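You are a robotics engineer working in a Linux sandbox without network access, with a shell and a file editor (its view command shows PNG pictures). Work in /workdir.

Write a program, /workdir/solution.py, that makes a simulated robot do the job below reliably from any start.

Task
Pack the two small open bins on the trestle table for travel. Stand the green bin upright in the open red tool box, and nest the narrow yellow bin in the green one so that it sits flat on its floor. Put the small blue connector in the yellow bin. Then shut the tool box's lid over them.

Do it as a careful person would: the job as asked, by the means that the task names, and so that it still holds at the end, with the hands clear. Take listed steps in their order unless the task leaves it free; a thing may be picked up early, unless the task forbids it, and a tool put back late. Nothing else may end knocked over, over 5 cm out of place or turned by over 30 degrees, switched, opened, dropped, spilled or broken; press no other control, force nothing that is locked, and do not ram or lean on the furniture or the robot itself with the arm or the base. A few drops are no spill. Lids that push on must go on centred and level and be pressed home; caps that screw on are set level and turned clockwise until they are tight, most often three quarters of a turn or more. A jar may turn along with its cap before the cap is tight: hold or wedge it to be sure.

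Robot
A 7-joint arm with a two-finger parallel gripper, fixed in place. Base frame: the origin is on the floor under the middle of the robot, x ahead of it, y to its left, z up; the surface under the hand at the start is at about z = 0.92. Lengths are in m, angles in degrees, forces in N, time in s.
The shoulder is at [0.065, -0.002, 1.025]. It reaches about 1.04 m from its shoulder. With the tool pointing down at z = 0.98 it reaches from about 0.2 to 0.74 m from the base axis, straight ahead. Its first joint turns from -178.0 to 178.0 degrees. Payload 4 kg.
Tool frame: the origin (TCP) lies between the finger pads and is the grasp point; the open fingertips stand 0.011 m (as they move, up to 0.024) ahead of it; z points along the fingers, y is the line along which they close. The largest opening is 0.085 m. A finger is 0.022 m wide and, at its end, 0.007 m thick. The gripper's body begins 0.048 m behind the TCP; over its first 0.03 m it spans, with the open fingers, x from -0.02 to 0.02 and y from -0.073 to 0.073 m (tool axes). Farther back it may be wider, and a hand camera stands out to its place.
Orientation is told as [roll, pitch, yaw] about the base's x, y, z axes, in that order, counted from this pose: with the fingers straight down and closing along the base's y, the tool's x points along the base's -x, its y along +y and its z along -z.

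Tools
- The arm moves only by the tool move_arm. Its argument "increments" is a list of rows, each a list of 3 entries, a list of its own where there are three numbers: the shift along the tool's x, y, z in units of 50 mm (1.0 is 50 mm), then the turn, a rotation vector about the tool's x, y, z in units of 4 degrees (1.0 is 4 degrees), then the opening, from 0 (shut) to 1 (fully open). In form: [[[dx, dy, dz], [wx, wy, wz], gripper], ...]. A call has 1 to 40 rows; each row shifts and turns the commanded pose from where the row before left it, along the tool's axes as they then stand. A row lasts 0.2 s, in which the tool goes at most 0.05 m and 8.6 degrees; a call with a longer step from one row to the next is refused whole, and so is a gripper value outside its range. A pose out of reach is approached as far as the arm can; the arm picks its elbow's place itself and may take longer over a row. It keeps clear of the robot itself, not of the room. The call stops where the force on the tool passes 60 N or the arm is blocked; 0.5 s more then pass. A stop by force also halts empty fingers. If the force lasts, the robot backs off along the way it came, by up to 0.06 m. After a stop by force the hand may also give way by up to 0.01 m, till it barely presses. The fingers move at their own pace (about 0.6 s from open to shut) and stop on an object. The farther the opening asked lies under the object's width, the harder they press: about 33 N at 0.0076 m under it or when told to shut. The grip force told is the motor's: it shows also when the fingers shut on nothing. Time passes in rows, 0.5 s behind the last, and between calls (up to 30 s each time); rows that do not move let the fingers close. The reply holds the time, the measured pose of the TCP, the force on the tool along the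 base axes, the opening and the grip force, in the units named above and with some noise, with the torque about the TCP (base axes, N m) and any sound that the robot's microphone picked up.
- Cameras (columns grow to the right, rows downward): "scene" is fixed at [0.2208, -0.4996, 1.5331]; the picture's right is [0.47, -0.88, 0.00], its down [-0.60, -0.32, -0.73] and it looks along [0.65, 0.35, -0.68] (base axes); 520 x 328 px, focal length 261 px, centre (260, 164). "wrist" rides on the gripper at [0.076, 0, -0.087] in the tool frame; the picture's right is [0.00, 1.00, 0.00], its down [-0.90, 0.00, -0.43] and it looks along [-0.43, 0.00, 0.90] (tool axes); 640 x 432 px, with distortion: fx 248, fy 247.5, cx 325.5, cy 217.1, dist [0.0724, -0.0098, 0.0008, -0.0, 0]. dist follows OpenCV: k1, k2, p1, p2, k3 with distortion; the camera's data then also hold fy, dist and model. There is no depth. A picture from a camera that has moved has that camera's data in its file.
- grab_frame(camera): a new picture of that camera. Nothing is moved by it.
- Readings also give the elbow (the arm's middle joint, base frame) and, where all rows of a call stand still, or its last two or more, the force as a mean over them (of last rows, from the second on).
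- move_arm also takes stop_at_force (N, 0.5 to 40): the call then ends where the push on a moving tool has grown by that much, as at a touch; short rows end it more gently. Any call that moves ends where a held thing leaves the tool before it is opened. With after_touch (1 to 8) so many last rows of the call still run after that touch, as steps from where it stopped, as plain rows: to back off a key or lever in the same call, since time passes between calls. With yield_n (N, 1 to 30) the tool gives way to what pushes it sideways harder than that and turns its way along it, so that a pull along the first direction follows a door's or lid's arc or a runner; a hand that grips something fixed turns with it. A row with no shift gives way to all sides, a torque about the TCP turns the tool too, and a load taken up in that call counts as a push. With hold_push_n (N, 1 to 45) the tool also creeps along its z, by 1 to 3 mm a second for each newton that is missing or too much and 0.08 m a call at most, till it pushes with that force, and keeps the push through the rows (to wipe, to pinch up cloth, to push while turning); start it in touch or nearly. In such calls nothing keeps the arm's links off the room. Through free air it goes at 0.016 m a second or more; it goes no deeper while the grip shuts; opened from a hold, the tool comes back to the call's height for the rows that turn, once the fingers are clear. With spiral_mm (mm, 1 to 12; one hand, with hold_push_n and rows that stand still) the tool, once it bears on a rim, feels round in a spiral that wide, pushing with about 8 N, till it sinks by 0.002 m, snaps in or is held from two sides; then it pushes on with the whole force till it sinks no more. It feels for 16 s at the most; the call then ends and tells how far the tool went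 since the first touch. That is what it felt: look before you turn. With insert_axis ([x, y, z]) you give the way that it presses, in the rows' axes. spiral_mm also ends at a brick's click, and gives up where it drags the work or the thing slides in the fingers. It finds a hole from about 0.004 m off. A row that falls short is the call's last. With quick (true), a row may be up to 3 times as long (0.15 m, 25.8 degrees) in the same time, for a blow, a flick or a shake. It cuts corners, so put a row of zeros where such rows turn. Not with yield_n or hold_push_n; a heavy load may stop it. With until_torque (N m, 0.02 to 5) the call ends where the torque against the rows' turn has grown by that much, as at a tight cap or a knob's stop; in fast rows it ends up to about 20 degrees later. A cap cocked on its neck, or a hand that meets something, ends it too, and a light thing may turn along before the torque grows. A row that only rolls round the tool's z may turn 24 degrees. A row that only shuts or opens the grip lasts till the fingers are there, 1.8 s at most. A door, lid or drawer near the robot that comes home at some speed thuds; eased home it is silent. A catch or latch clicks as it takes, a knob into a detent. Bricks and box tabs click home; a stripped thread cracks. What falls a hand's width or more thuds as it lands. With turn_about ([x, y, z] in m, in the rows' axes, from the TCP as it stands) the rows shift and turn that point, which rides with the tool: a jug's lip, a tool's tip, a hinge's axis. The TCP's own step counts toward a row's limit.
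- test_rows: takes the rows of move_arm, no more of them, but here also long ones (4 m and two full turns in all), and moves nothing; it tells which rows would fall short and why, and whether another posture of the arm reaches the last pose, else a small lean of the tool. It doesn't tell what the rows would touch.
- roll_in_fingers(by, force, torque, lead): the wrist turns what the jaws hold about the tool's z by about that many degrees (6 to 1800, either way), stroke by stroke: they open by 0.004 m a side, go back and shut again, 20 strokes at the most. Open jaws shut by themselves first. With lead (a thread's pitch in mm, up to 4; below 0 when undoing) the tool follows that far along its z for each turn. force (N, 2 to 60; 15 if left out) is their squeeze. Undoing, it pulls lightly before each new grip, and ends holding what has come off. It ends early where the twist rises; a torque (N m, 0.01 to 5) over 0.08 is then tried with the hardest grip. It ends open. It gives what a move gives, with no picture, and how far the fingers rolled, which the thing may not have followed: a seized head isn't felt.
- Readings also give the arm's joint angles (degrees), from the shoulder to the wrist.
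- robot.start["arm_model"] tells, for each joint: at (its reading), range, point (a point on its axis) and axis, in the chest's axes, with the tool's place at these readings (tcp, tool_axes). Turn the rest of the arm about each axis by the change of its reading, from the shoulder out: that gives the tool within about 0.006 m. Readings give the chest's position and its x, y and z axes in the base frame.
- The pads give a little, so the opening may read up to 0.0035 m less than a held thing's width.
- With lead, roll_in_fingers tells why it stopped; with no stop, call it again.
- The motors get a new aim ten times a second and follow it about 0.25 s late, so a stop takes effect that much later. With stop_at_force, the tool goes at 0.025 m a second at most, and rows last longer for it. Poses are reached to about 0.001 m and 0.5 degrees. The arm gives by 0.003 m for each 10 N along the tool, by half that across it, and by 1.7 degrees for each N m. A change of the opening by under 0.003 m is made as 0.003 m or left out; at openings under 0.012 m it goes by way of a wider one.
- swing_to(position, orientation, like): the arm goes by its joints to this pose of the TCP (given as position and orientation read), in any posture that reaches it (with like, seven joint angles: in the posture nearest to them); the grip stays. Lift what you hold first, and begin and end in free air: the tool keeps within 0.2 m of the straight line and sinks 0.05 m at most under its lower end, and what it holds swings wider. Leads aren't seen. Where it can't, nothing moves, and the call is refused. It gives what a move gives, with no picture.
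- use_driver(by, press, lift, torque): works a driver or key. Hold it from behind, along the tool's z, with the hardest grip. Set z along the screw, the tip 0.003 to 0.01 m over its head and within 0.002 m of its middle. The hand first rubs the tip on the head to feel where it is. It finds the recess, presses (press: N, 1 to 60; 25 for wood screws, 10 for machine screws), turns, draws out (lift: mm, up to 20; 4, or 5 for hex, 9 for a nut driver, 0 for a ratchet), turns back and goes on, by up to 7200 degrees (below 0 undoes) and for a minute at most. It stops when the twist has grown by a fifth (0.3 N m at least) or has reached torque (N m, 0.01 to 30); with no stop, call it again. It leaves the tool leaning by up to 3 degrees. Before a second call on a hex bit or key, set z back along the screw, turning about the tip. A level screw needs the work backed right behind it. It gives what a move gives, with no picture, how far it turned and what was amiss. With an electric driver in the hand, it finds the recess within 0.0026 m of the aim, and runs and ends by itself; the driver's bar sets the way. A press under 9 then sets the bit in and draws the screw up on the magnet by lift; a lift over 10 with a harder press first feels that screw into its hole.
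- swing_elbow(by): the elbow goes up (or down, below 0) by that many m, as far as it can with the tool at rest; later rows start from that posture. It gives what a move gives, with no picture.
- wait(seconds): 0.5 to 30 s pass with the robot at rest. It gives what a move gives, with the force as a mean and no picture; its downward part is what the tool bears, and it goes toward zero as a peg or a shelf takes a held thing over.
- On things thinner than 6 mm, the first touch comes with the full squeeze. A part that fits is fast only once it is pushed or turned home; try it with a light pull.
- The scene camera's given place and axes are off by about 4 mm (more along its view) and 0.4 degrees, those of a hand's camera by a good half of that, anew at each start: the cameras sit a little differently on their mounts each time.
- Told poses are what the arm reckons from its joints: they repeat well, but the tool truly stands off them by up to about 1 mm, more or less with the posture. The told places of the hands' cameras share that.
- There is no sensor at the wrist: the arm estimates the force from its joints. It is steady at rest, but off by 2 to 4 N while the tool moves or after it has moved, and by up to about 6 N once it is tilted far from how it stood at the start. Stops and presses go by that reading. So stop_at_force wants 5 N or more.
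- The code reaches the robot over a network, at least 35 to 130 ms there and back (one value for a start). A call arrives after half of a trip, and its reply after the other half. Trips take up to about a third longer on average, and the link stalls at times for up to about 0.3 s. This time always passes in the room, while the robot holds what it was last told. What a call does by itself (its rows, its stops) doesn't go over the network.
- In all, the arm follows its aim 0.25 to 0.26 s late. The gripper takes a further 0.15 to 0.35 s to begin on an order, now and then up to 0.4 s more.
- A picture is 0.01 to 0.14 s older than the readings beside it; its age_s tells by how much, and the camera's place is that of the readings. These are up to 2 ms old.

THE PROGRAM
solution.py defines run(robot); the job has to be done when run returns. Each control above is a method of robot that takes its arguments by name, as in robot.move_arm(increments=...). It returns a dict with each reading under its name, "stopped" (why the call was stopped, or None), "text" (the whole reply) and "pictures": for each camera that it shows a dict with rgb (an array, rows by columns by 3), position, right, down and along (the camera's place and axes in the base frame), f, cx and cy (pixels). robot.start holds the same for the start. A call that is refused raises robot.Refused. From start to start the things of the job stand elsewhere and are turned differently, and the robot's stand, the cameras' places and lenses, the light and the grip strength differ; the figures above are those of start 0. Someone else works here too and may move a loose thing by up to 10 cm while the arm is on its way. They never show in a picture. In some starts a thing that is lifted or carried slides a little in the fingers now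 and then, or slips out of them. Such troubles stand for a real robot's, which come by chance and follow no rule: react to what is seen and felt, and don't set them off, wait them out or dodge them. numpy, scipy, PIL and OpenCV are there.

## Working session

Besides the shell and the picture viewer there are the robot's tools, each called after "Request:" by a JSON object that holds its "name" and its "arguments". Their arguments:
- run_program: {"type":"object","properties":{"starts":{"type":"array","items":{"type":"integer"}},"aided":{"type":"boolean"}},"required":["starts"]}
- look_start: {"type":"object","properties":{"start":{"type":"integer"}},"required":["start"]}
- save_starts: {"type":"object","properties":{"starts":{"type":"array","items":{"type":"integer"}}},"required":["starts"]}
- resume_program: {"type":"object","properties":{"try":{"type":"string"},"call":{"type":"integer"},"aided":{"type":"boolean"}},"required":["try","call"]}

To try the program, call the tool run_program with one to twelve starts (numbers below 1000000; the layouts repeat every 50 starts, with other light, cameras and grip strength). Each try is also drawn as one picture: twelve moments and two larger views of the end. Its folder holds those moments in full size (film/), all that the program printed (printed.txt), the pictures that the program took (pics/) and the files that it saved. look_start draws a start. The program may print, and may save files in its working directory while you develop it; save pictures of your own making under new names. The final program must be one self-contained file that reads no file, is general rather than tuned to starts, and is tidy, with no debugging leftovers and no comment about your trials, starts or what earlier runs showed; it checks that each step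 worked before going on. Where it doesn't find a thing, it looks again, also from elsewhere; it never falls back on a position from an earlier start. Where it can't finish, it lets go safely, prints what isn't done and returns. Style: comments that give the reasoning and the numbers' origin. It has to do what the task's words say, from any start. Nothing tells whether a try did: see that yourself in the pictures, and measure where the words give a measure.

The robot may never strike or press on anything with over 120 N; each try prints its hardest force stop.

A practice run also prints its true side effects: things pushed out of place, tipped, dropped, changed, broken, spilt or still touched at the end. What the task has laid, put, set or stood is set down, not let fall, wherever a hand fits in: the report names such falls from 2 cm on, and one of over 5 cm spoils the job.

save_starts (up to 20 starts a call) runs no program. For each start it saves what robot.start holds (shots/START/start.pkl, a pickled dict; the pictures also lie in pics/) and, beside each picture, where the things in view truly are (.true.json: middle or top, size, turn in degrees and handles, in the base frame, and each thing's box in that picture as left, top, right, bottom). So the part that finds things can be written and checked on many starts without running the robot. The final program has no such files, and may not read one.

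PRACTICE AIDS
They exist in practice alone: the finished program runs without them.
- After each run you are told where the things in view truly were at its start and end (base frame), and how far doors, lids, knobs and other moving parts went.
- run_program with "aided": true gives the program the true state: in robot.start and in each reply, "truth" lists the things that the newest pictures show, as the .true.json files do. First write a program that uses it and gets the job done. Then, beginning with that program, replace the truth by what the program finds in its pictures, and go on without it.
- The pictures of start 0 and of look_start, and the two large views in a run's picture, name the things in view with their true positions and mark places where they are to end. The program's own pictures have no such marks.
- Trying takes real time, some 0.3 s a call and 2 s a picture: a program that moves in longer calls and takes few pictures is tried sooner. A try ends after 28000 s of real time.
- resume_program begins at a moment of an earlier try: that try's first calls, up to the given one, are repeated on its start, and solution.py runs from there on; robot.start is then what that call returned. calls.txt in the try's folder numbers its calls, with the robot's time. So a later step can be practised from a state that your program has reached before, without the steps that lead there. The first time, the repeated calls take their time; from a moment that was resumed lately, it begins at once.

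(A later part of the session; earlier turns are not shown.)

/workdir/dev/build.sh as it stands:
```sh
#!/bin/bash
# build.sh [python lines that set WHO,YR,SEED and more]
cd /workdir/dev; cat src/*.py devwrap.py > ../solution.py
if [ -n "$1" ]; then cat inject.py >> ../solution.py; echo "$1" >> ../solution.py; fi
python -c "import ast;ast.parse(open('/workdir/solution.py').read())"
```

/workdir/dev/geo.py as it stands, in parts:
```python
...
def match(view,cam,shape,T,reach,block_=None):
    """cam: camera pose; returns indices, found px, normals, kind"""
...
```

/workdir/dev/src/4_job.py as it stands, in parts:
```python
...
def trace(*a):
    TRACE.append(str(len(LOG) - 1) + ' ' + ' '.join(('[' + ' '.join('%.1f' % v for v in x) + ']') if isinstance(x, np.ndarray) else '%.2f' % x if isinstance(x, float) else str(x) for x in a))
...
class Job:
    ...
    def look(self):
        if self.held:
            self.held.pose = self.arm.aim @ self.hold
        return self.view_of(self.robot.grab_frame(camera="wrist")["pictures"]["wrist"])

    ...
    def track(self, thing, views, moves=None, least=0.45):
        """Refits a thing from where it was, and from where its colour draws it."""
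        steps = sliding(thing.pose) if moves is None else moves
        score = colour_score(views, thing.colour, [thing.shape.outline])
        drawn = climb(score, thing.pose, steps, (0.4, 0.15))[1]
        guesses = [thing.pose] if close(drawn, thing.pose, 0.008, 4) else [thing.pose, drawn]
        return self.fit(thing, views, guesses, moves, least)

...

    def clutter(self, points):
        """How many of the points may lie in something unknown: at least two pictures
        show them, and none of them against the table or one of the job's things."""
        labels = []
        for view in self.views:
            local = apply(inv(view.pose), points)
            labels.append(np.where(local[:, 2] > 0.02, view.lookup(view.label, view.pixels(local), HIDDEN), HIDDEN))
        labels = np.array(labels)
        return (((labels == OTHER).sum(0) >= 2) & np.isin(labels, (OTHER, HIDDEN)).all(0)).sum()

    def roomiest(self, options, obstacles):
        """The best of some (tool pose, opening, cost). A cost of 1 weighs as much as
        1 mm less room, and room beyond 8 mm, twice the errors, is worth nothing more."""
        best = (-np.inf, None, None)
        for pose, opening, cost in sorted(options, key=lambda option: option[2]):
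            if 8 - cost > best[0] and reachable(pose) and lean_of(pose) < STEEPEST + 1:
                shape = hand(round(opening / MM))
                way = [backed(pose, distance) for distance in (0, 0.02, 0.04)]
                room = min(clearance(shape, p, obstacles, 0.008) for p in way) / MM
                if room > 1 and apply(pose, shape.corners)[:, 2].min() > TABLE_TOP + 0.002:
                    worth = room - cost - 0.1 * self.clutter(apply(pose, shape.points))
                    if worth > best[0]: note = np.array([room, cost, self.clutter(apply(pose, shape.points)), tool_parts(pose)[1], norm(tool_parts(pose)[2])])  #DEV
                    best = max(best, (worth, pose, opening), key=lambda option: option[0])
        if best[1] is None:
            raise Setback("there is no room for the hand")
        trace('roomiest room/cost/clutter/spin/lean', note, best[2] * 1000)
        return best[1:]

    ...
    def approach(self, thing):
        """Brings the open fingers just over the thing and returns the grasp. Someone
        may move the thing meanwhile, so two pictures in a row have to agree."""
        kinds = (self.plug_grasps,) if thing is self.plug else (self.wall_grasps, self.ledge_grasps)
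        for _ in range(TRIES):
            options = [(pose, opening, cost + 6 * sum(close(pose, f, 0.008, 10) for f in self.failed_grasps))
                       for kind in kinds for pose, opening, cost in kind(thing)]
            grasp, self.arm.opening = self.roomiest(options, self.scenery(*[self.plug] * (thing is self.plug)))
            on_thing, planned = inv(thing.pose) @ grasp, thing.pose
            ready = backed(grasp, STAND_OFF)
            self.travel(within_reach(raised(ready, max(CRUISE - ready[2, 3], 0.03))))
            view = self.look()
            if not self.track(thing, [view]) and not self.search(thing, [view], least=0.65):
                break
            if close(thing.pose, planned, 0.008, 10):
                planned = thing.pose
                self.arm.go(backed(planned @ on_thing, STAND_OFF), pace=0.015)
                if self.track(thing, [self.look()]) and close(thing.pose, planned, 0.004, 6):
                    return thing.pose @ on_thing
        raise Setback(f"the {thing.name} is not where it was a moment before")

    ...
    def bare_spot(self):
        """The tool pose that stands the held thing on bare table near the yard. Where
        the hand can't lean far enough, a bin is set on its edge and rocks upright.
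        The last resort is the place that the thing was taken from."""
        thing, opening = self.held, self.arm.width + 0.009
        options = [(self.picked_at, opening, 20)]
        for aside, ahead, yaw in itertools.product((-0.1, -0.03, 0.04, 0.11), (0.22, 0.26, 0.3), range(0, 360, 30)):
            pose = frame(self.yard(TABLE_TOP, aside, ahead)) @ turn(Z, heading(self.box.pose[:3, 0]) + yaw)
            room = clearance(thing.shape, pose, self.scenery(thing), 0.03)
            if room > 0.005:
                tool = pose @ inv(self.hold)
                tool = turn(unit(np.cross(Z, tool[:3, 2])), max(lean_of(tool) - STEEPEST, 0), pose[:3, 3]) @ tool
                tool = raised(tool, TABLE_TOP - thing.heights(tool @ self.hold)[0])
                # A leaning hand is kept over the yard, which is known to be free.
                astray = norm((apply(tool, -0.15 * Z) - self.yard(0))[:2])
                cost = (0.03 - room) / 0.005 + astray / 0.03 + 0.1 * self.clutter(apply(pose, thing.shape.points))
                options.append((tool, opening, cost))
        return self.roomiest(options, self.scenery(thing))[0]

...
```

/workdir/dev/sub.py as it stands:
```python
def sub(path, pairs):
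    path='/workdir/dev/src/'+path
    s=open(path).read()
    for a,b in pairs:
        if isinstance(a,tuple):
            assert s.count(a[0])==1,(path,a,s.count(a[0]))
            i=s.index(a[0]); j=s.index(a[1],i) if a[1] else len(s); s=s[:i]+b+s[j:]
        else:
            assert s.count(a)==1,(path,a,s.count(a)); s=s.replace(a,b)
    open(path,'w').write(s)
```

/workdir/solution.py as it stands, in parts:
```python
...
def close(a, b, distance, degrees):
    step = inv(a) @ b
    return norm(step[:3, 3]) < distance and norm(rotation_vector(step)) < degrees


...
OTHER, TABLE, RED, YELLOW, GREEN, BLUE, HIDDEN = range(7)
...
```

```bash
cd /workdir/runs; grep -h " fit " 01[345]_*/trace.txt | wc -l; python - <<'E'
import glob,re
rows=[]
for f in sorted(glob.glob('01[1345]_*/trace.txt')):
    for l in open(f):
        m=re.match(r'(\d+) fit (\w+)\s+\w*\s*([\d.]+) (\d+) \[(.*?)\] err \[(.*?)\] yaw (\S+) tilt (\S+)/(\d+)',l)
        if m:
            e=max(abs(float(x)) for x in m[6].split()); yaw=abs(float(m[7])); t=abs(float(m[8])-float(m[9]))
            ok=e<4 and (yaw<3 or (m[2]=='blue' and yaw>175)) and t<3
            if ok and float(m[3])<0.55: print(f.split('/')[0],l.strip())
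E
```

```text
1721
011_start11 54 fit red to 0.54 51 [-0.0 1.4 0.0 0.0 0.0 -1.2] err [0.9 0.3 -0.5] yaw -1.1 tilt 0.0/0
011_start12 24 fit red to 0.40 37 [-0.4 1.3 0.0 0.0 0.0 1.2] err [-1.1 -0.7 -0.4] yaw 1.1 tilt 0.0/0
011_start12 52 fit green  0.45 92 [-0.7 -0.8 0.0 -0.0 0.0 -0.7] err [-1.0 -0.7 0.4] yaw -0.5 tilt 0.0/0
011_start12 89 fit blue c 0.54 22 [0.3 0.5 0.0 0.0 0.0 -1.2] err [-2.8 0.1 -0.9] yaw 2.8 tilt 0.0/0
011_start12 89 fit blue c 0.54 22 [0.3 0.5 0.0 0.0 0.0 -1.2] err [-2.8 0.1 -0.9] yaw 2.8 tilt 0.0/0
011_start13 47 fit green  0.51 443 [-1.5 -11.4 0.1 0.0 0.0 -0.4] err [-1.9 0.6 0.0] yaw 0.6 tilt 0.0/0
011_start3 22 fit red to 0.43 37 [0.0 1.0 0.0 0.0 0.0 1.2] err [1.0 -1.0 -0.3] yaw 1.2 tilt 0.0/0
011_start4 23 fit red to 0.41 37 [0.0 2.2 0.0 0.0 0.0 1.6] err [-1.6 0.4 -0.5] yaw 1.6 tilt 0.0/0
011_start4 49 fit green  0.44 101 [0.4 -0.1 0.0 -0.0 -0.0 -0.1] err [-2.2 -0.3 0.1] yaw -0.0 tilt 0.0/0
011_start4 51 fit green  0.50 118 [0.6 0.4 -0.0 -0.0 -0.0 0.3] err [-2.8 -0.0 0.1] yaw 0.5 tilt 0.0/0
011_start6 47 fit green  0.52 133 [-0.2 0.2 0.1 -0.0 0.0 -0.0] err [1.1 -0.9 0.1] yaw -0.5 tilt 0.0/0
011_start7 40 fit red to 0.48 46 [-0.0 1.6 0.0 0.0 0.0 1.3] err [-0.2 -0.8 -0.3] yaw 1.4 tilt 0.0/0
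011_start7 66 fit green  0.52 121 [-0.1 -0.0 0.0 0.0 0.0 -0.0] err [-0.2 -0.1 0.3] yaw -0.4 tilt 0.0/0
011_start8 69 fit green  0.53 450 [0.2 -0.7 -0.2 -0.0 0.0 0.3] err [0.5 -0.5 -0.2] yaw 0.7 tilt 0.0/0
013_start18 26 fit red to 0.52 246 [0.3 0.5 0.0 0.0 0.0 0.1] err [-0.2 0.1 -0.5] yaw 0.4 tilt 0.0/0
013_start19 9 fit yellow 0.50 473 [0.3 -3.8 -0.1 0.0 0.0 -1.2] err [-2.6 -1.0 0.4] yaw 2.3 tilt 0.0/0
013_start19 26 fit red to 0.23 110 [0.2 -0.7 0.0 0.0 0.0 0.2] err [0.7 -1.5 -0.4] yaw 0.2 tilt 0.0/0
013_start24 23 fit red to 0.44 33 [-0.0 1.4 0.0 0.0 0.0 1.2] err [1.2 0.3 -0.3] yaw 1.1 tilt 0.0/0
013_start27 26 fit red to 0.46 217 [0.1 -0.4 0.0 0.0 0.0 0.1] err [-0.9 0.3 -0.4] yaw 0.3 tilt 0.0/0
014_start18 106 fit red to 0.49 37 [-0.0 2.0 0.0 0.0 0.0 1.4] err [-0.7 -0.2 -0.6] yaw 1.6 tilt 0.0/0
014_start19 28 fit red to 0.30 170 [-0.1 0.1 0.1 0.0 0.0 0.0] err [1.4 -1.0 -0.3] yaw 0.0 tilt 0.0/0
014_start24 23 fit red to 0.49 37 [-0.0 1.4 0.0 0.0 0.0 1.1] err [1.0 0.3 -0.3] yaw 1.1 tilt 0.0/0
014_start27 28 fit red to 0.46 272 [0.6 0.7 -0.0 0.0 0.0 -0.1] err [0.2 -0.2 -0.5] yaw 0.0 tilt 0.0/0
015_start19 28 fit red to 0.37 257 [-0.0 -0.6 0.1 0.0 0.0 0.1] err [0.8 -1.1 -0.4] yaw 0.1 tilt 0.0/0
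015_start19 37 fit red to 0.36 250 [0.2 0.3 0.0 0.0 0.0 -0.1] err [1.1 -1.3 -0.4] yaw -0.0 tilt 0.0/0
015_start23 56 fit green  0.54 119 [-0.3 0.8 -0.0 -0.0 -0.0 0.1] err [-0.7 -0.8 0.1] yaw -0.2 tilt 0.0/0
015_start28 70 fit blue c 0.00 0 [0.0 0.0 0.0 0.0 0.0 0.0] err [-0.5 -0.8 0.0] yaw 1.5 tilt 0.0/0
015_start28 72 fit green  0.53 243 [0.8 -1.5 0.2 -0.0 -0.0 0.6] err [-1.1 -0.4 0.0] yaw 0.4 tilt 0.0/0
015_start28 74 fit green  0.40 174 [-0.2 -1.0 0.1 0.0 0.0 -1.0] err [-1.8 -1.2 0.2] yaw -0.6 tilt 0.0/0
015_start28 79 fit green  0.33 145 [0.0 -0.6 0.2 0.0 0.0 -0.6] err [-1.6 -0.8 0.4] yaw -0.5 tilt 0.0/0
015_start28 83 fit green  0.38 164 [0.3 -0.9 0.2 0.0 0.0 -0.9] err [-1.6 -1.2 0.4] yaw -0.6 tilt 0.0/0
015_start28 87 fit green  0.38 164 [-0.0 -0.8 0.2 0.0 0.0 -0.8] err [-1.8 -1.0 0.6] yaw -0.7 tilt 0.0/0
015_start28 91 fit green  0.40 174 [0.1 0.4 -0.1 0.0 0.0 -0.1] err [-1.0 -0.0 0.3] yaw 0.0 tilt 0.0/0
015_start28 95 fit green  0.33 143 [0.1 -0.7 0.0 0.0 0.0 -0.8] err [-1.8 -0.8 0.5] yaw -0.6 tilt 0.0/0
015_start28 109 fit green  0.42 179 [-0.1 -1.1 0.1 0.0 0.0 -0.9] err [-1.9 -1.0 0.5] yaw -0.6 tilt 0.0/0
015_start28 113 fit green  0.38 163 [-0.1 -0.1 0.1 0.0 0.0 -0.6] err [-1.5 -0.3 0.6] yaw -0.3 tilt 0.0/0
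015_start28 118 fit green  0.42 181 [0.1 0.3 -0.1 0.0 0.0 -0.0] err [-1.1 0.1 0.4] yaw 0.2 tilt 0.0/0
015_start28 124 fit green  0.37 161 [0.3 0.4 -0.1 0.0 0.0 -0.2] err [-1.1 -0.2 0.4] yaw 0.0 tilt 0.0/0
015_start28 129 fit green  0.43 185 [0.1 0.2 -0.1 0.0 0.0 -0.1] err [-1.2 0.0 0.4] yaw 0.2 tilt 0.0/0
015_start28 134 fit green  0.44 190 [0.3 0.3 -0.1 0.0 0.0 -0.1] err [-0.9 -0.2 0.4] yaw 0.1 tilt 0.0/0
015_start28 151 fit green  0.35 150 [-0.1 -0.8 0.2 0.0 0.0 -0.9] err [-1.7 -1.0 0.5] yaw -0.6 tilt 0.0/0
015_start28 156 fit green  0.41 178 [0.2 0.2 0.0 0.0 0.0 -0.1] err [-1.1 -0.2 0.4] yaw 0.0 tilt 0.0/0
015_start28 160 fit green  0.34 149 [0.2 -0.1 0.1 0.0 0.0 -0.4] err [-1.2 -0.6 0.6] yaw -0.4 tilt 0.0/0
015_start28 164 fit green  0.34 147 [0.1 -0.1 0.1 0.0 0.0 -0.3] err [-1.1 -0.3 0.5] yaw -0.0 tilt 0.0/0
015_start28 168 fit green  0.35 152 [0.3 -0.6 0.1 0.0 0.0 -0.6] err [-1.5 -0.9 0.5] yaw -0.5 tilt 0.0/0
015_start28 172 fit green  0.36 154 [0.2 -0.2 0.1 0.0 0.0 -0.5] err [-1.3 -0.6 0.4] yaw -0.3 tilt 0.0/0
015_start28 186 fit green  0.34 145 [-0.2 0.2 0.1 0.0 0.0 -0.4] err [-1.2 -0.1 0.4] yaw -0.0 tilt 0.0/0
015_start28 190 fit green  0.44 192 [0.3 0.1 0.1 -0.0 -0.0 0.1] err [-1.0 -0.1 0.5] yaw 0.1 tilt 0.0/0
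015_start28 194 fit green  0.36 154 [-0.0 -0.9 0.2 0.0 0.0 -0.8] err [-1.7 -1.1 0.6] yaw -0.7 tilt 0.0/0
015_start28 198 fit green  0.39 171 [-0.0 -0.7 0.2 0.0 0.0 -0.8] err [-1.9 -1.0 0.6] yaw -0.6 tilt 0.0/0
015_start28 202 fit green  0.41 177 [0.1 -0.2 0.0 0.0 0.0 -0.3] err [-1.3 -0.4 0.4] yaw -0.2 tilt 0.0/0
015_start28 206 fit green  0.33 143 [0.1 -1.0 0.1 0.0 0.0 -0.9] err [-1.9 -1.0 0.5] yaw -0.7 tilt 0.0/0
015_start28 220 fit green  0.38 162 [-0.3 -0.9 0.1 0.0 0.0 -0.9] err [-1.9 -1.0 0.5] yaw -0.5 tilt 0.0/0
015_start28 224 fit green  0.39 171 [0.1 -1.0 0.2 0.0 0.0 -0.7] err [-1.5 -0.9 0.7] yaw -0.6 tilt 0.0/0
015_start28 228 fit green  0.36 157 [0.0 -0.8 0.2 0.0 0.0 -0.5] err [-1.7 -0.9 0.7] yaw -0.4 tilt 0.0/0
015_start28 232 fit green  0.35 153 [0.1 -0.7 0.1 0.0 0.0 -0.6] err [-1.6 -0.7 0.6] yaw -0.5 tilt 0.0/0
015_start28 236 fit green  0.44 192 [0.4 0.0 0.1 -0.0 -0.0 0.0] err [-0.9 -0.1 0.5] yaw 0.1 tilt 0.0/0
015_start28 240 fit green  0.49 214 [0.0 -1.1 0.1 0.0 0.0 -0.7] err [-1.7 -1.0 0.5] yaw -0.5 tilt 0.0/0
```

```bash
cd /workdir/dev; cp -r src src_v3; python - <<'E'
from sub import sub
sub('4_job.py',[
('''    def clutter(self, points):
        """How many of the points may lie in something unknown: at least two pictures
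        show them, and none of them against the table or one of the job's things."""
''','''    def clutter(self, points):
        """The cost of points that may lie in something unknown: at least two pictures
        show them, and none against the table or one of the job's things. That also
        happens to points in free air, so the cost stays under that of a ledge grasp."""
'''),
('''        return (((labels == OTHER).sum(0) >= 2) & np.isin(labels, (OTHER, HIDDEN)).all(0)).sum()
''','''        return min(0.1 * (((labels == OTHER).sum(0) >= 2) & np.isin(labels, (OTHER, HIDDEN)).all(0)).sum(), 6)
'''),
('worth = room - cost - 0.1 * self.clutter(','worth = room - cost - self.clutter('),
('astray / 0.03 + 0.1 * self.clutter(','astray / 0.03 + self.clutter('),
('''                if self.track(thing, [self.look()]) and close(thing.pose, planned, 0.004, 6):
''','''                # So close up a pixel is finer than the model, and fewer edges are met.
                if self.track(thing, [self.look()], least=0.3) and close(thing.pose, planned, 0.004, 6):
'''),
])
E
./build.sh "WHO=['blue']; YR=(-0.2,0.03); SEED=2"; grep -n "def _ng" ../solution.py
```

```text
1357:def _ng(s, n):
```

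Request:
{"name": "run_program", "arguments": {"starts": [51,52,53,55,56,57], "aided": true}}

```text
start 51: the program ran to its end; ended at 247 s after 120 calls; force stops 0; side effects: none; picture: runs/016_start51/film.png
truly, at the start (base frame, m): parts bin middle [0.39, 0.062, 0.96], turned 166.0 degrees; red tool box inside top [0.68, -0.05, 0.927], turned -90.0 degrees; parts bin middle [0.405, -0.174, 0.947], turned 170.0 degrees; battery connector middle [0.421, -0.09, 0.932], turned -160.0 degrees; red tool box lid middle [0.828, -0.05, 1.105], turned to 100.0 degrees (shut 0.0, open 100.0); red tool box latch middle [0.57, -0.185, 0.994], turned to 80.0 degrees (shut 0.0, open 80.0); red tool box middle [0.67, -0.05, 0.964], turned -90.0 degrees; battery lead middle [0.321, -0.319, 0.93], turned -90.0 degrees; hexacopter fifth motor middle [0.629, 0.202, 1.039], turned to 0.0 degrees (shut 0.0, open 360.0); satellite antenna middle [0.44, -0.35, 0.949], turned -90.0 degrees; far right folding arm middle [0.606, 0.263, 1.195], turned to -0.0 degrees (shut 0.0, open 72.0)
truly, at the end (base frame, m): red tool box lid middle [0.678, -0.05, 1.036], turned to -0.0 degrees (shut 0.0, open 100.0); red tool box latch middle [0.57, -0.185, 0.994], turned to 80.0 degrees (shut 0.0, open 80.0); satellite antenna middle [0.44, -0.35, 0.949], turned -90.0 degrees; battery lead middle [0.321, -0.319, 0.93], turned -90.0 degrees; red tool box middle [0.67, -0.05, 0.964], turned -90.0 degrees; hexacopter fifth motor middle [0.629, 0.202, 1.039], turned to 0.0 degrees (shut 0.0, open 360.0); far right folding arm middle [0.606, 0.263, 1.195], turned to -0.0 degrees (shut 0.0, open 72.0)
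truly, parts that move: red tool box lid turns from 0 (shut) to 100 (open) degrees: 100 at the start, -0 to 100 on the way, -0 at the end; red tool box latch turns from 0 (shut) to 80 (open) degrees: 80 at the start, 80 to 80 on the way, 80 at the end; hexacopter fifth motor turns from 0 (shut) to 360 (open) degrees: 0 at the start, 0 to 0 on the way, 0 at the end; far right folding arm turns from 0 (shut) to 72 (open) degrees: -0 at the start, -0 to -0 on the way, -0 at the end; hexacopter fourth motor turns from 0 (shut) to 360 (open) degrees: 0 at the start, 0 to 0 on the way, 0 at the end; right folding arm turns from 0 (shut) to 70 (open) degrees: -0 at the start, -0 to -0 on the way, -0 at the end; far left folding arm turns from 0 (shut) to 64 (open) degrees: -0 at the start, -0 to -0 on the way, -0 at the end; hexacopter sixth motor turns from 0 (shut) to 360 (open) degrees: 0 at the start, 0 to 0 on the way, 0 at the end
Trying again: the held thing left the tool.
Done.

start 52: the program ran to its end; ended at 296 s after 136 calls; force stops 0; side effects: none; picture: runs/016_start52/film.png
truly, at the start (base frame, m): parts bin middle [0.403, 0.154, 0.96], turned -83.0 degrees; red tool box inside top [0.68, 0.0, 0.927], turned -90.0 degrees; parts bin middle [0.392, -0.073, 0.947], turned 159.0 degrees; battery connector middle [0.522, -0.183, 0.932], turned -160.0 degrees; red tool box lid middle [0.828, 0.0, 1.105], turned to 100.0 degrees (shut 0.0, open 100.0); red tool box latch middle [0.57, -0.135, 0.994], turned to 80.0 degrees (shut 0.0, open 80.0); battery lead middle [0.321, -0.269, 0.93], turned -90.0 degrees; satellite antenna middle [0.44, -0.3, 0.949], turned -90.0 degrees; red tool box middle [0.67, 0.0, 0.964], turned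 -90.0 degrees; hexacopter fifth motor middle [0.629, 0.252, 1.039], turned to 0.0 degrees (shut 0.0, open 360.0); hexacopter fourth motor middle [0.274, 0.361, 1.044], turned to 0.0 degrees (shut 0.0, open 360.0); far right folding arm middle [0.606, 0.313, 1.195], turned to -0.0 degrees (shut 0.0, open 72.0); right folding arm middle [0.331, 0.405, 1.193], turned to -0.0 degrees (shut 0.0, open 70.0)
truly, at the end (base frame, m): red tool box lid middle [0.678, 0.0, 1.036], turned to -0.0 degrees (shut 0.0, open 100.0); red tool box latch middle [0.57, -0.135, 0.994], turned to 80.0 degrees (shut 0.0, open 80.0); satellite antenna middle [0.44, -0.3, 0.949], turned -90.0 degrees; battery lead middle [0.321, -0.269, 0.93], turned -90.0 degrees; red tool box middle [0.67, 0.0, 0.964], turned -90.0 degrees; hexacopter fifth motor middle [0.629, 0.252, 1.039], turned to 0.0 degrees (shut 0.0, open 360.0); far right folding arm middle [0.606, 0.313, 1.195], turned to -0.0 degrees (shut 0.0, open 72.0); hexacopter fourth motor middle [0.274, 0.361, 1.044], turned to 0.0 degrees (shut 0.0, open 360.0)
truly, parts that move: red tool box lid turns from 0 (shut) to 100 (open) degrees: 100 at the start, -0 to 100 on the way, -0 at the end; red tool box latch turns from 0 (shut) to 80 (open) degrees: 80 at the start, 80 to 80 on the way, 80 at the end; hexacopter fifth motor turns from 0 (shut) to 360 (open) degrees: 0 at the start, 0 to 0 on the way, 0 at the end; hexacopter fourth motor turns from 0 (shut) to 360 (open) degrees: 0 at the start, 0 to 0 on the way, 0 at the end; far right folding arm turns from 0 (shut) to 72 (open) degrees: -0 at the start, -0 to -0 on the way, -0 at the end; right folding arm turns from 0 (shut) to 70 (open) degrees: -0 at the start, -0 to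 -0 on the way, -0 at the end; far left folding arm turns from 0 (shut) to 64 (open) degrees: -0 at the start, -0 to -0 on the way, -0 at the end; flat blue case latch turns from 0 (shut) to 80 (open) degrees: -0 at the start, -0 to -0 on the way, -0 at the end
Trying again: the held thing left the tool.
Trying again: the held thing left the tool.
Done.

start 53: the program ran to its end; ended at 527 s after 281 calls; force stops 0; side effects: none; picture: runs/016_start53/film.png
truly, at the start (base frame, m): parts bin middle [0.368, 0.149, 0.96], turned 87.0 degrees; red tool box inside top [0.68, 0.0, 0.927], turned -90.0 degrees; parts bin middle [0.308, -0.103, 0.947], turned -99.0 degrees; battery connector middle [0.493, 0.063, 0.932], turned 3.0 degrees; red tool box lid middle [0.828, 0.0, 1.105], turned to 100.0 degrees (shut 0.0, open 100.0); red tool box latch middle [0.57, -0.135, 0.994], turned to 80.0 degrees (shut 0.0, open 80.0); battery lead middle [0.321, -0.269, 0.93], turned -90.0 degrees; red tool box middle [0.67, 0.0, 0.964], turned -90.0 degrees; hexacopter fifth motor middle [0.629, 0.252, 1.039], turned to 0.0 degrees (shut 0.0, open 360.0); satellite antenna middle [0.44, -0.3, 0.949], turned -90.0 degrees; hexacopter fourth motor middle [0.274, 0.361, 1.044], turned to 0.0 degrees (shut 0.0, open 360.0); far right folding arm middle [0.606, 0.313, 1.195], turned to -0.0 degrees (shut 0.0, open 72.0); right folding arm middle [0.331, 0.405, 1.193], turned to -0.0 degrees (shut 0.0, open 70.0)
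truly, at the end (base frame, m): parts bin middle [0.685, -0.001, 0.967], turned 91.0 degrees; red tool box inside top [0.68, 0.0, 0.927], turned -90.0 degrees; parts bin middle [0.698, -0.002, 0.958], turned 91.0 degrees; battery connector middle [0.643, 0.017, 0.943], turned -31.0 degrees; red tool box lid middle [0.828, 0.0, 1.105], turned to 100.0 degrees (shut 0.0, open 100.0); red tool box latch middle [0.57, -0.135, 0.994], turned to 80.0 degrees (shut 0.0, open 80.0); red tool box middle [0.67, 0.0, 0.964], turned -90.0 degrees; hexacopter fifth motor middle [0.629, 0.252, 1.039], turned to 0.0 degrees (shut 0.0, open 360.0); satellite antenna middle [0.44, -0.3, 0.949], turned -90.0 degrees; far right folding arm middle [0.606, 0.313, 1.195], turned to -0.0 degrees (shut 0.0, open 72.0); battery lead middle [0.321, -0.269, 0.93], turned -90.0 degrees
truly, parts that move: red tool box lid turns from 0 (shut) to 100 (open) degrees: 100 at the start, 100 to 100 on the way, 100 at the end; red tool box latch turns from 0 (shut) to 80 (open) degrees: 80 at the start, 80 to 80 on the way, 80 at the end; hexacopter fifth motor turns from 0 (shut) to 360 (open) degrees: 0 at the start, 0 to 0 on the way, 0 at the end; hexacopter fourth motor turns from 0 (shut) to 360 (open) degrees: 0 at the start, 0 to 0 on the way, 0 at the end; far right folding arm turns from 0 (shut) to 72 (open) degrees: -0 at the start, -0 to -0 on the way, -0 at the end; right folding arm turns from 0 (shut) to 70 (open) degrees: -0 at the start, -0 to -0 on the way, -0 at the end
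Trying again: the held thing left the tool.
Trying again: the held thing left the tool.
Trying again: there is no room for the hand.
Trying again: there is no room for the hand.
Trying again: there is no room for the hand.
Trying again: there is no room for the hand.
Trying again: there is no room for the hand.
Giving up: there is no room for the hand.
Not done: the blue connector is not in the yellow bin; the lid is not shut.

start 55: the program ran to its end; ended at 236 s after 111 calls; force stops 0; side effects: none; picture: runs/016_start55/film.png
truly, at the start (base frame, m): parts bin middle [0.417, 0.002, 0.96], turned -9.0 degrees; red tool box inside top [0.68, -0.1, 0.927], turned -90.0 degrees; parts bin middle [0.394, -0.188, 0.947], turned -25.0 degrees; battery connector middle [0.519, -0.17, 0.932], turned 164.0 degrees; red tool box lid middle [0.828, -0.1, 1.105], turned to 100.0 degrees (shut 0.0, open 100.0); red tool box latch middle [0.57, -0.235, 0.994], turned to 80.0 degrees (shut 0.0, open 80.0); red tool box middle [0.67, -0.1, 0.964], turned -90.0 degrees; hexacopter fifth motor middle [0.629, 0.152, 1.039], turned to 0.0 degrees (shut 0.0, open 360.0); far right folding arm middle [0.606, 0.213, 1.195], turned to -0.0 degrees (shut 0.0, open 72.0); satellite antenna middle [0.44, -0.4, 0.949], turned -90.0 degrees; battery lead middle [0.321, -0.369, 0.93], turned -90.0 degrees; hexacopter fourth motor middle [0.274, 0.261, 1.044], turned to 0.0 degrees (shut 0.0, open 360.0); right folding arm middle [0.331, 0.305, 1.193], turned to -0.0 degrees (shut 0.0, open 70.0)
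truly, at the end (base frame, m): red tool box lid middle [0.678, -0.1, 1.036], turned to -0.0 degrees (shut 0.0, open 100.0); red tool box latch middle [0.57, -0.235, 0.994], turned to 80.0 degrees (shut 0.0, open 80.0); satellite antenna middle [0.44, -0.4, 0.949], turned -90.0 degrees; battery lead middle [0.321, -0.369, 0.93], turned -90.0 degrees; red tool box middle [0.67, -0.1, 0.964], turned -90.0 degrees; hexacopter fifth motor middle [0.629, 0.152, 1.039], turned to 0.0 degrees (shut 0.0, open 360.0); far right folding arm middle [0.606, 0.213, 1.195], turned to -0.0 degrees (shut 0.0, open 72.0)
truly, parts that move: red tool box lid turns from 0 (shut) to 100 (open) degrees: 100 at the start, -0 to 100 on the way, -0 at the end; red tool box latch turns from 0 (shut) to 80 (open) degrees: 80 at the start, 80 to 80 on the way, 80 at the end; hexacopter fifth motor turns from 0 (shut) to 360 (open) degrees: 0 at the start, 0 to 0 on the way, 0 at the end; far right folding arm turns from 0 (shut) to 72 (open) degrees: -0 at the start, -0 to -0 on the way, -0 at the end; hexacopter fourth motor turns from 0 (shut) to 360 (open) degrees: 0 at the start, 0 to 0 on the way, 0 at the end; right folding arm turns from 0 (shut) to 70 (open) degrees: -0 at the start, -0 to -0 on the way, -0 at the end; flat blue case latch turns from 0 (shut) to 80 (open) degrees: -0 at the start, -0 to -0 on the way, -0 at the end; far left folding arm turns from 0 (shut) to 64 (open) degrees: -0 at the start, -0 to -0 on the way, -0 at the end
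Trying again: the held thing left the tool.
Done.

start 56: the program ran to its end; ended at 301 s after 151 calls; force stops 0; side effects: none; picture: runs/016_start56/film.png
truly, at the start (base frame, m): parts bin middle [0.423, 0.063, 0.96], turned -87.0 degrees; red tool box inside top [0.68, -0.05, 0.927], turned -90.0 degrees; parts bin middle [0.32, -0.119, 0.947], turned -10.0 degrees; battery connector middle [0.469, -0.072, 0.932], turned -143.0 degrees; red tool box lid middle [0.828, -0.05, 1.105], turned to 100.0 degrees (shut 0.0, open 100.0); red tool box latch middle [0.57, -0.185, 0.994], turned to 80.0 degrees (shut 0.0, open 80.0); hexacopter fifth motor middle [0.629, 0.202, 1.039], turned to 0.0 degrees (shut 0.0, open 360.0); red tool box middle [0.67, -0.05, 0.964], turned -90.0 degrees; hexacopter fourth motor middle [0.274, 0.311, 1.044], turned to 0.0 degrees (shut 0.0, open 360.0); battery lead middle [0.321, -0.319, 0.93], turned -90.0 degrees; satellite antenna middle [0.44, -0.35, 0.949], turned -90.0 degrees; right folding arm middle [0.331, 0.355, 1.193], turned to -0.0 degrees (shut 0.0, open 70.0)
truly, at the end (base frame, m): red tool box lid middle [0.678, -0.05, 1.036], turned to -0.0 degrees (shut 0.0, open 100.0); red tool box latch middle [0.57, -0.185, 0.994], turned to 80.0 degrees (shut 0.0, open 80.0); satellite antenna middle [0.44, -0.35, 0.949], turned -90.0 degrees; battery lead middle [0.321, -0.319, 0.93], turned -90.0 degrees; red tool box middle [0.67, -0.05, 0.964], turned -90.0 degrees; hexacopter fifth motor middle [0.629, 0.202, 1.039], turned to 0.0 degrees (shut 0.0, open 360.0); far right folding arm middle [0.606, 0.263, 1.195], turned to -0.0 degrees (shut 0.0, open 72.0); hexacopter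 fourth motor middle [0.274, 0.311, 1.044], turned to 0.0 degrees (shut 0.0, open 360.0)
truly, parts that move: red tool box lid turns from 0 (shut) to 100 (open) degrees: 100 at the start, -0 to 100 on the way, -0 at the end; red tool box latch turns from 0 (shut) to 80 (open) degrees: 80 at the start, 80 to 80 on the way, 80 at the end; hexacopter fifth motor turns from 0 (shut) to 360 (open) degrees: 0 at the start, 0 to 0 on the way, 0 at the end; hexacopter fourth motor turns from 0 (shut) to 360 (open) degrees: 0 at the start, 0 to 0 on the way, 0 at the end; right folding arm turns from 0 (shut) to 70 (open) degrees: -0 at the start, -0 to -0 on the way, -0 at the end; far right folding arm turns from 0 (shut) to 72 (open) degrees: -0 at the start, -0 to -0 on the way, -0 at the end; flat blue case latch turns from 0 (shut) to 80 (open) degrees: -0 at the start, -0 to -0 on the way, -0 at the end; hexacopter sixth motor turns from 0 (shut) to 360 (open) degrees: 0 at the start, 0 to 0 on the way, 0 at the end
Trying again: the held thing left the tool.
Trying again: a place is out of the arm's reach.
Done.

start 57: the program ran to its end; ended at 277 s after 137 calls; force stops 0; side effects: none; picture: runs/016_start57/film.png
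truly, at the start (base frame, m): parts bin middle [0.399, 0.045, 0.96], turned -94.0 degrees; red tool box inside top [0.68, -0.1, 0.927], turned -90.0 degrees; parts bin middle [0.331, -0.205, 0.947], turned 166.0 degrees; battery connector middle [0.647, -0.293, 0.932], turned 117.0 degrees; red tool box lid middle [0.828, -0.1, 1.105], turned to 100.0 degrees (shut 0.0, open 100.0); red tool box latch middle [0.57, -0.235, 0.994], turned to 80.0 degrees (shut 0.0, open 80.0); red tool box middle [0.67, -0.1, 0.964], turned -90.0 degrees; hexacopter fifth motor middle [0.629, 0.152, 1.039], turned to 0.0 degrees (shut 0.0, open 360.0); far right folding arm middle [0.606, 0.213, 1.195], turned to -0.0 degrees (shut 0.0, open 72.0); satellite antenna middle [0.44, -0.4, 0.949], turned -90.0 degrees; battery lead middle [0.321, -0.369, 0.93], turned -90.0 degrees; hexacopter fourth motor middle [0.274, 0.261, 1.044], turned to 0.0 degrees (shut 0.0, open 360.0); right folding arm middle [0.331, 0.305, 1.193], turned to -0.0 degrees (shut 0.0, open 70.0)
truly, at the end (base frame, m): red tool box lid middle [0.678, -0.1, 1.036], turned to -0.0 degrees (shut 0.0, open 100.0); red tool box latch middle [0.57, -0.235, 0.994], turned to 80.0 degrees (shut 0.0, open 80.0); satellite antenna middle [0.44, -0.4, 0.949], turned -90.0 degrees; battery lead middle [0.321, -0.369, 0.93], turned -90.0 degrees; red tool box middle [0.67, -0.1, 0.964], turned -90.0 degrees; hexacopter fifth motor middle [0.629, 0.152, 1.039], turned to 0.0 degrees (shut 0.0, open 360.0); far right folding arm middle [0.606, 0.213, 1.195], turned to -0.0 degrees (shut 0.0, open 72.0); hexacopter fourth motor middle [0.274, 0.261, 1.044], turned to 0.0 degrees (shut 0.0, open 360.0)
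truly, parts that move: red tool box lid turns from 0 (shut) to 100 (open) degrees: 100 at the start, -0 to 100 on the way, -0 at the end; red tool box latch turns from 0 (shut) to 80 (open) degrees: 80 at the start, 80 to 80 on the way, 80 at the end; hexacopter fifth motor turns from 0 (shut) to 360 (open) degrees: 0 at the start, 0 to 0 on the way, 0 at the end; far right folding arm turns from 0 (shut) to 72 (open) degrees: -0 at the start, -0 to -0 on the way, -0 at the end; hexacopter fourth motor turns from 0 (shut) to 360 (open) degrees: 0 at the start, 0 to 0 on the way, 0 at the end; right folding arm turns from 0 (shut) to 70 (open) degrees: -0 at the start, -0 to -0 on the way, -0 at the end; flat blue case latch turns from 0 (shut) to 80 (open) degrees: -0 at the start, -0 to -0 on the way, -0 at the end; far left folding arm turns from 0 (shut) to 64 (open) degrees: -0 at the start, -0 to -0 on the way, -0 at the end
Trying again: the held thing left the tool.
Done.
```

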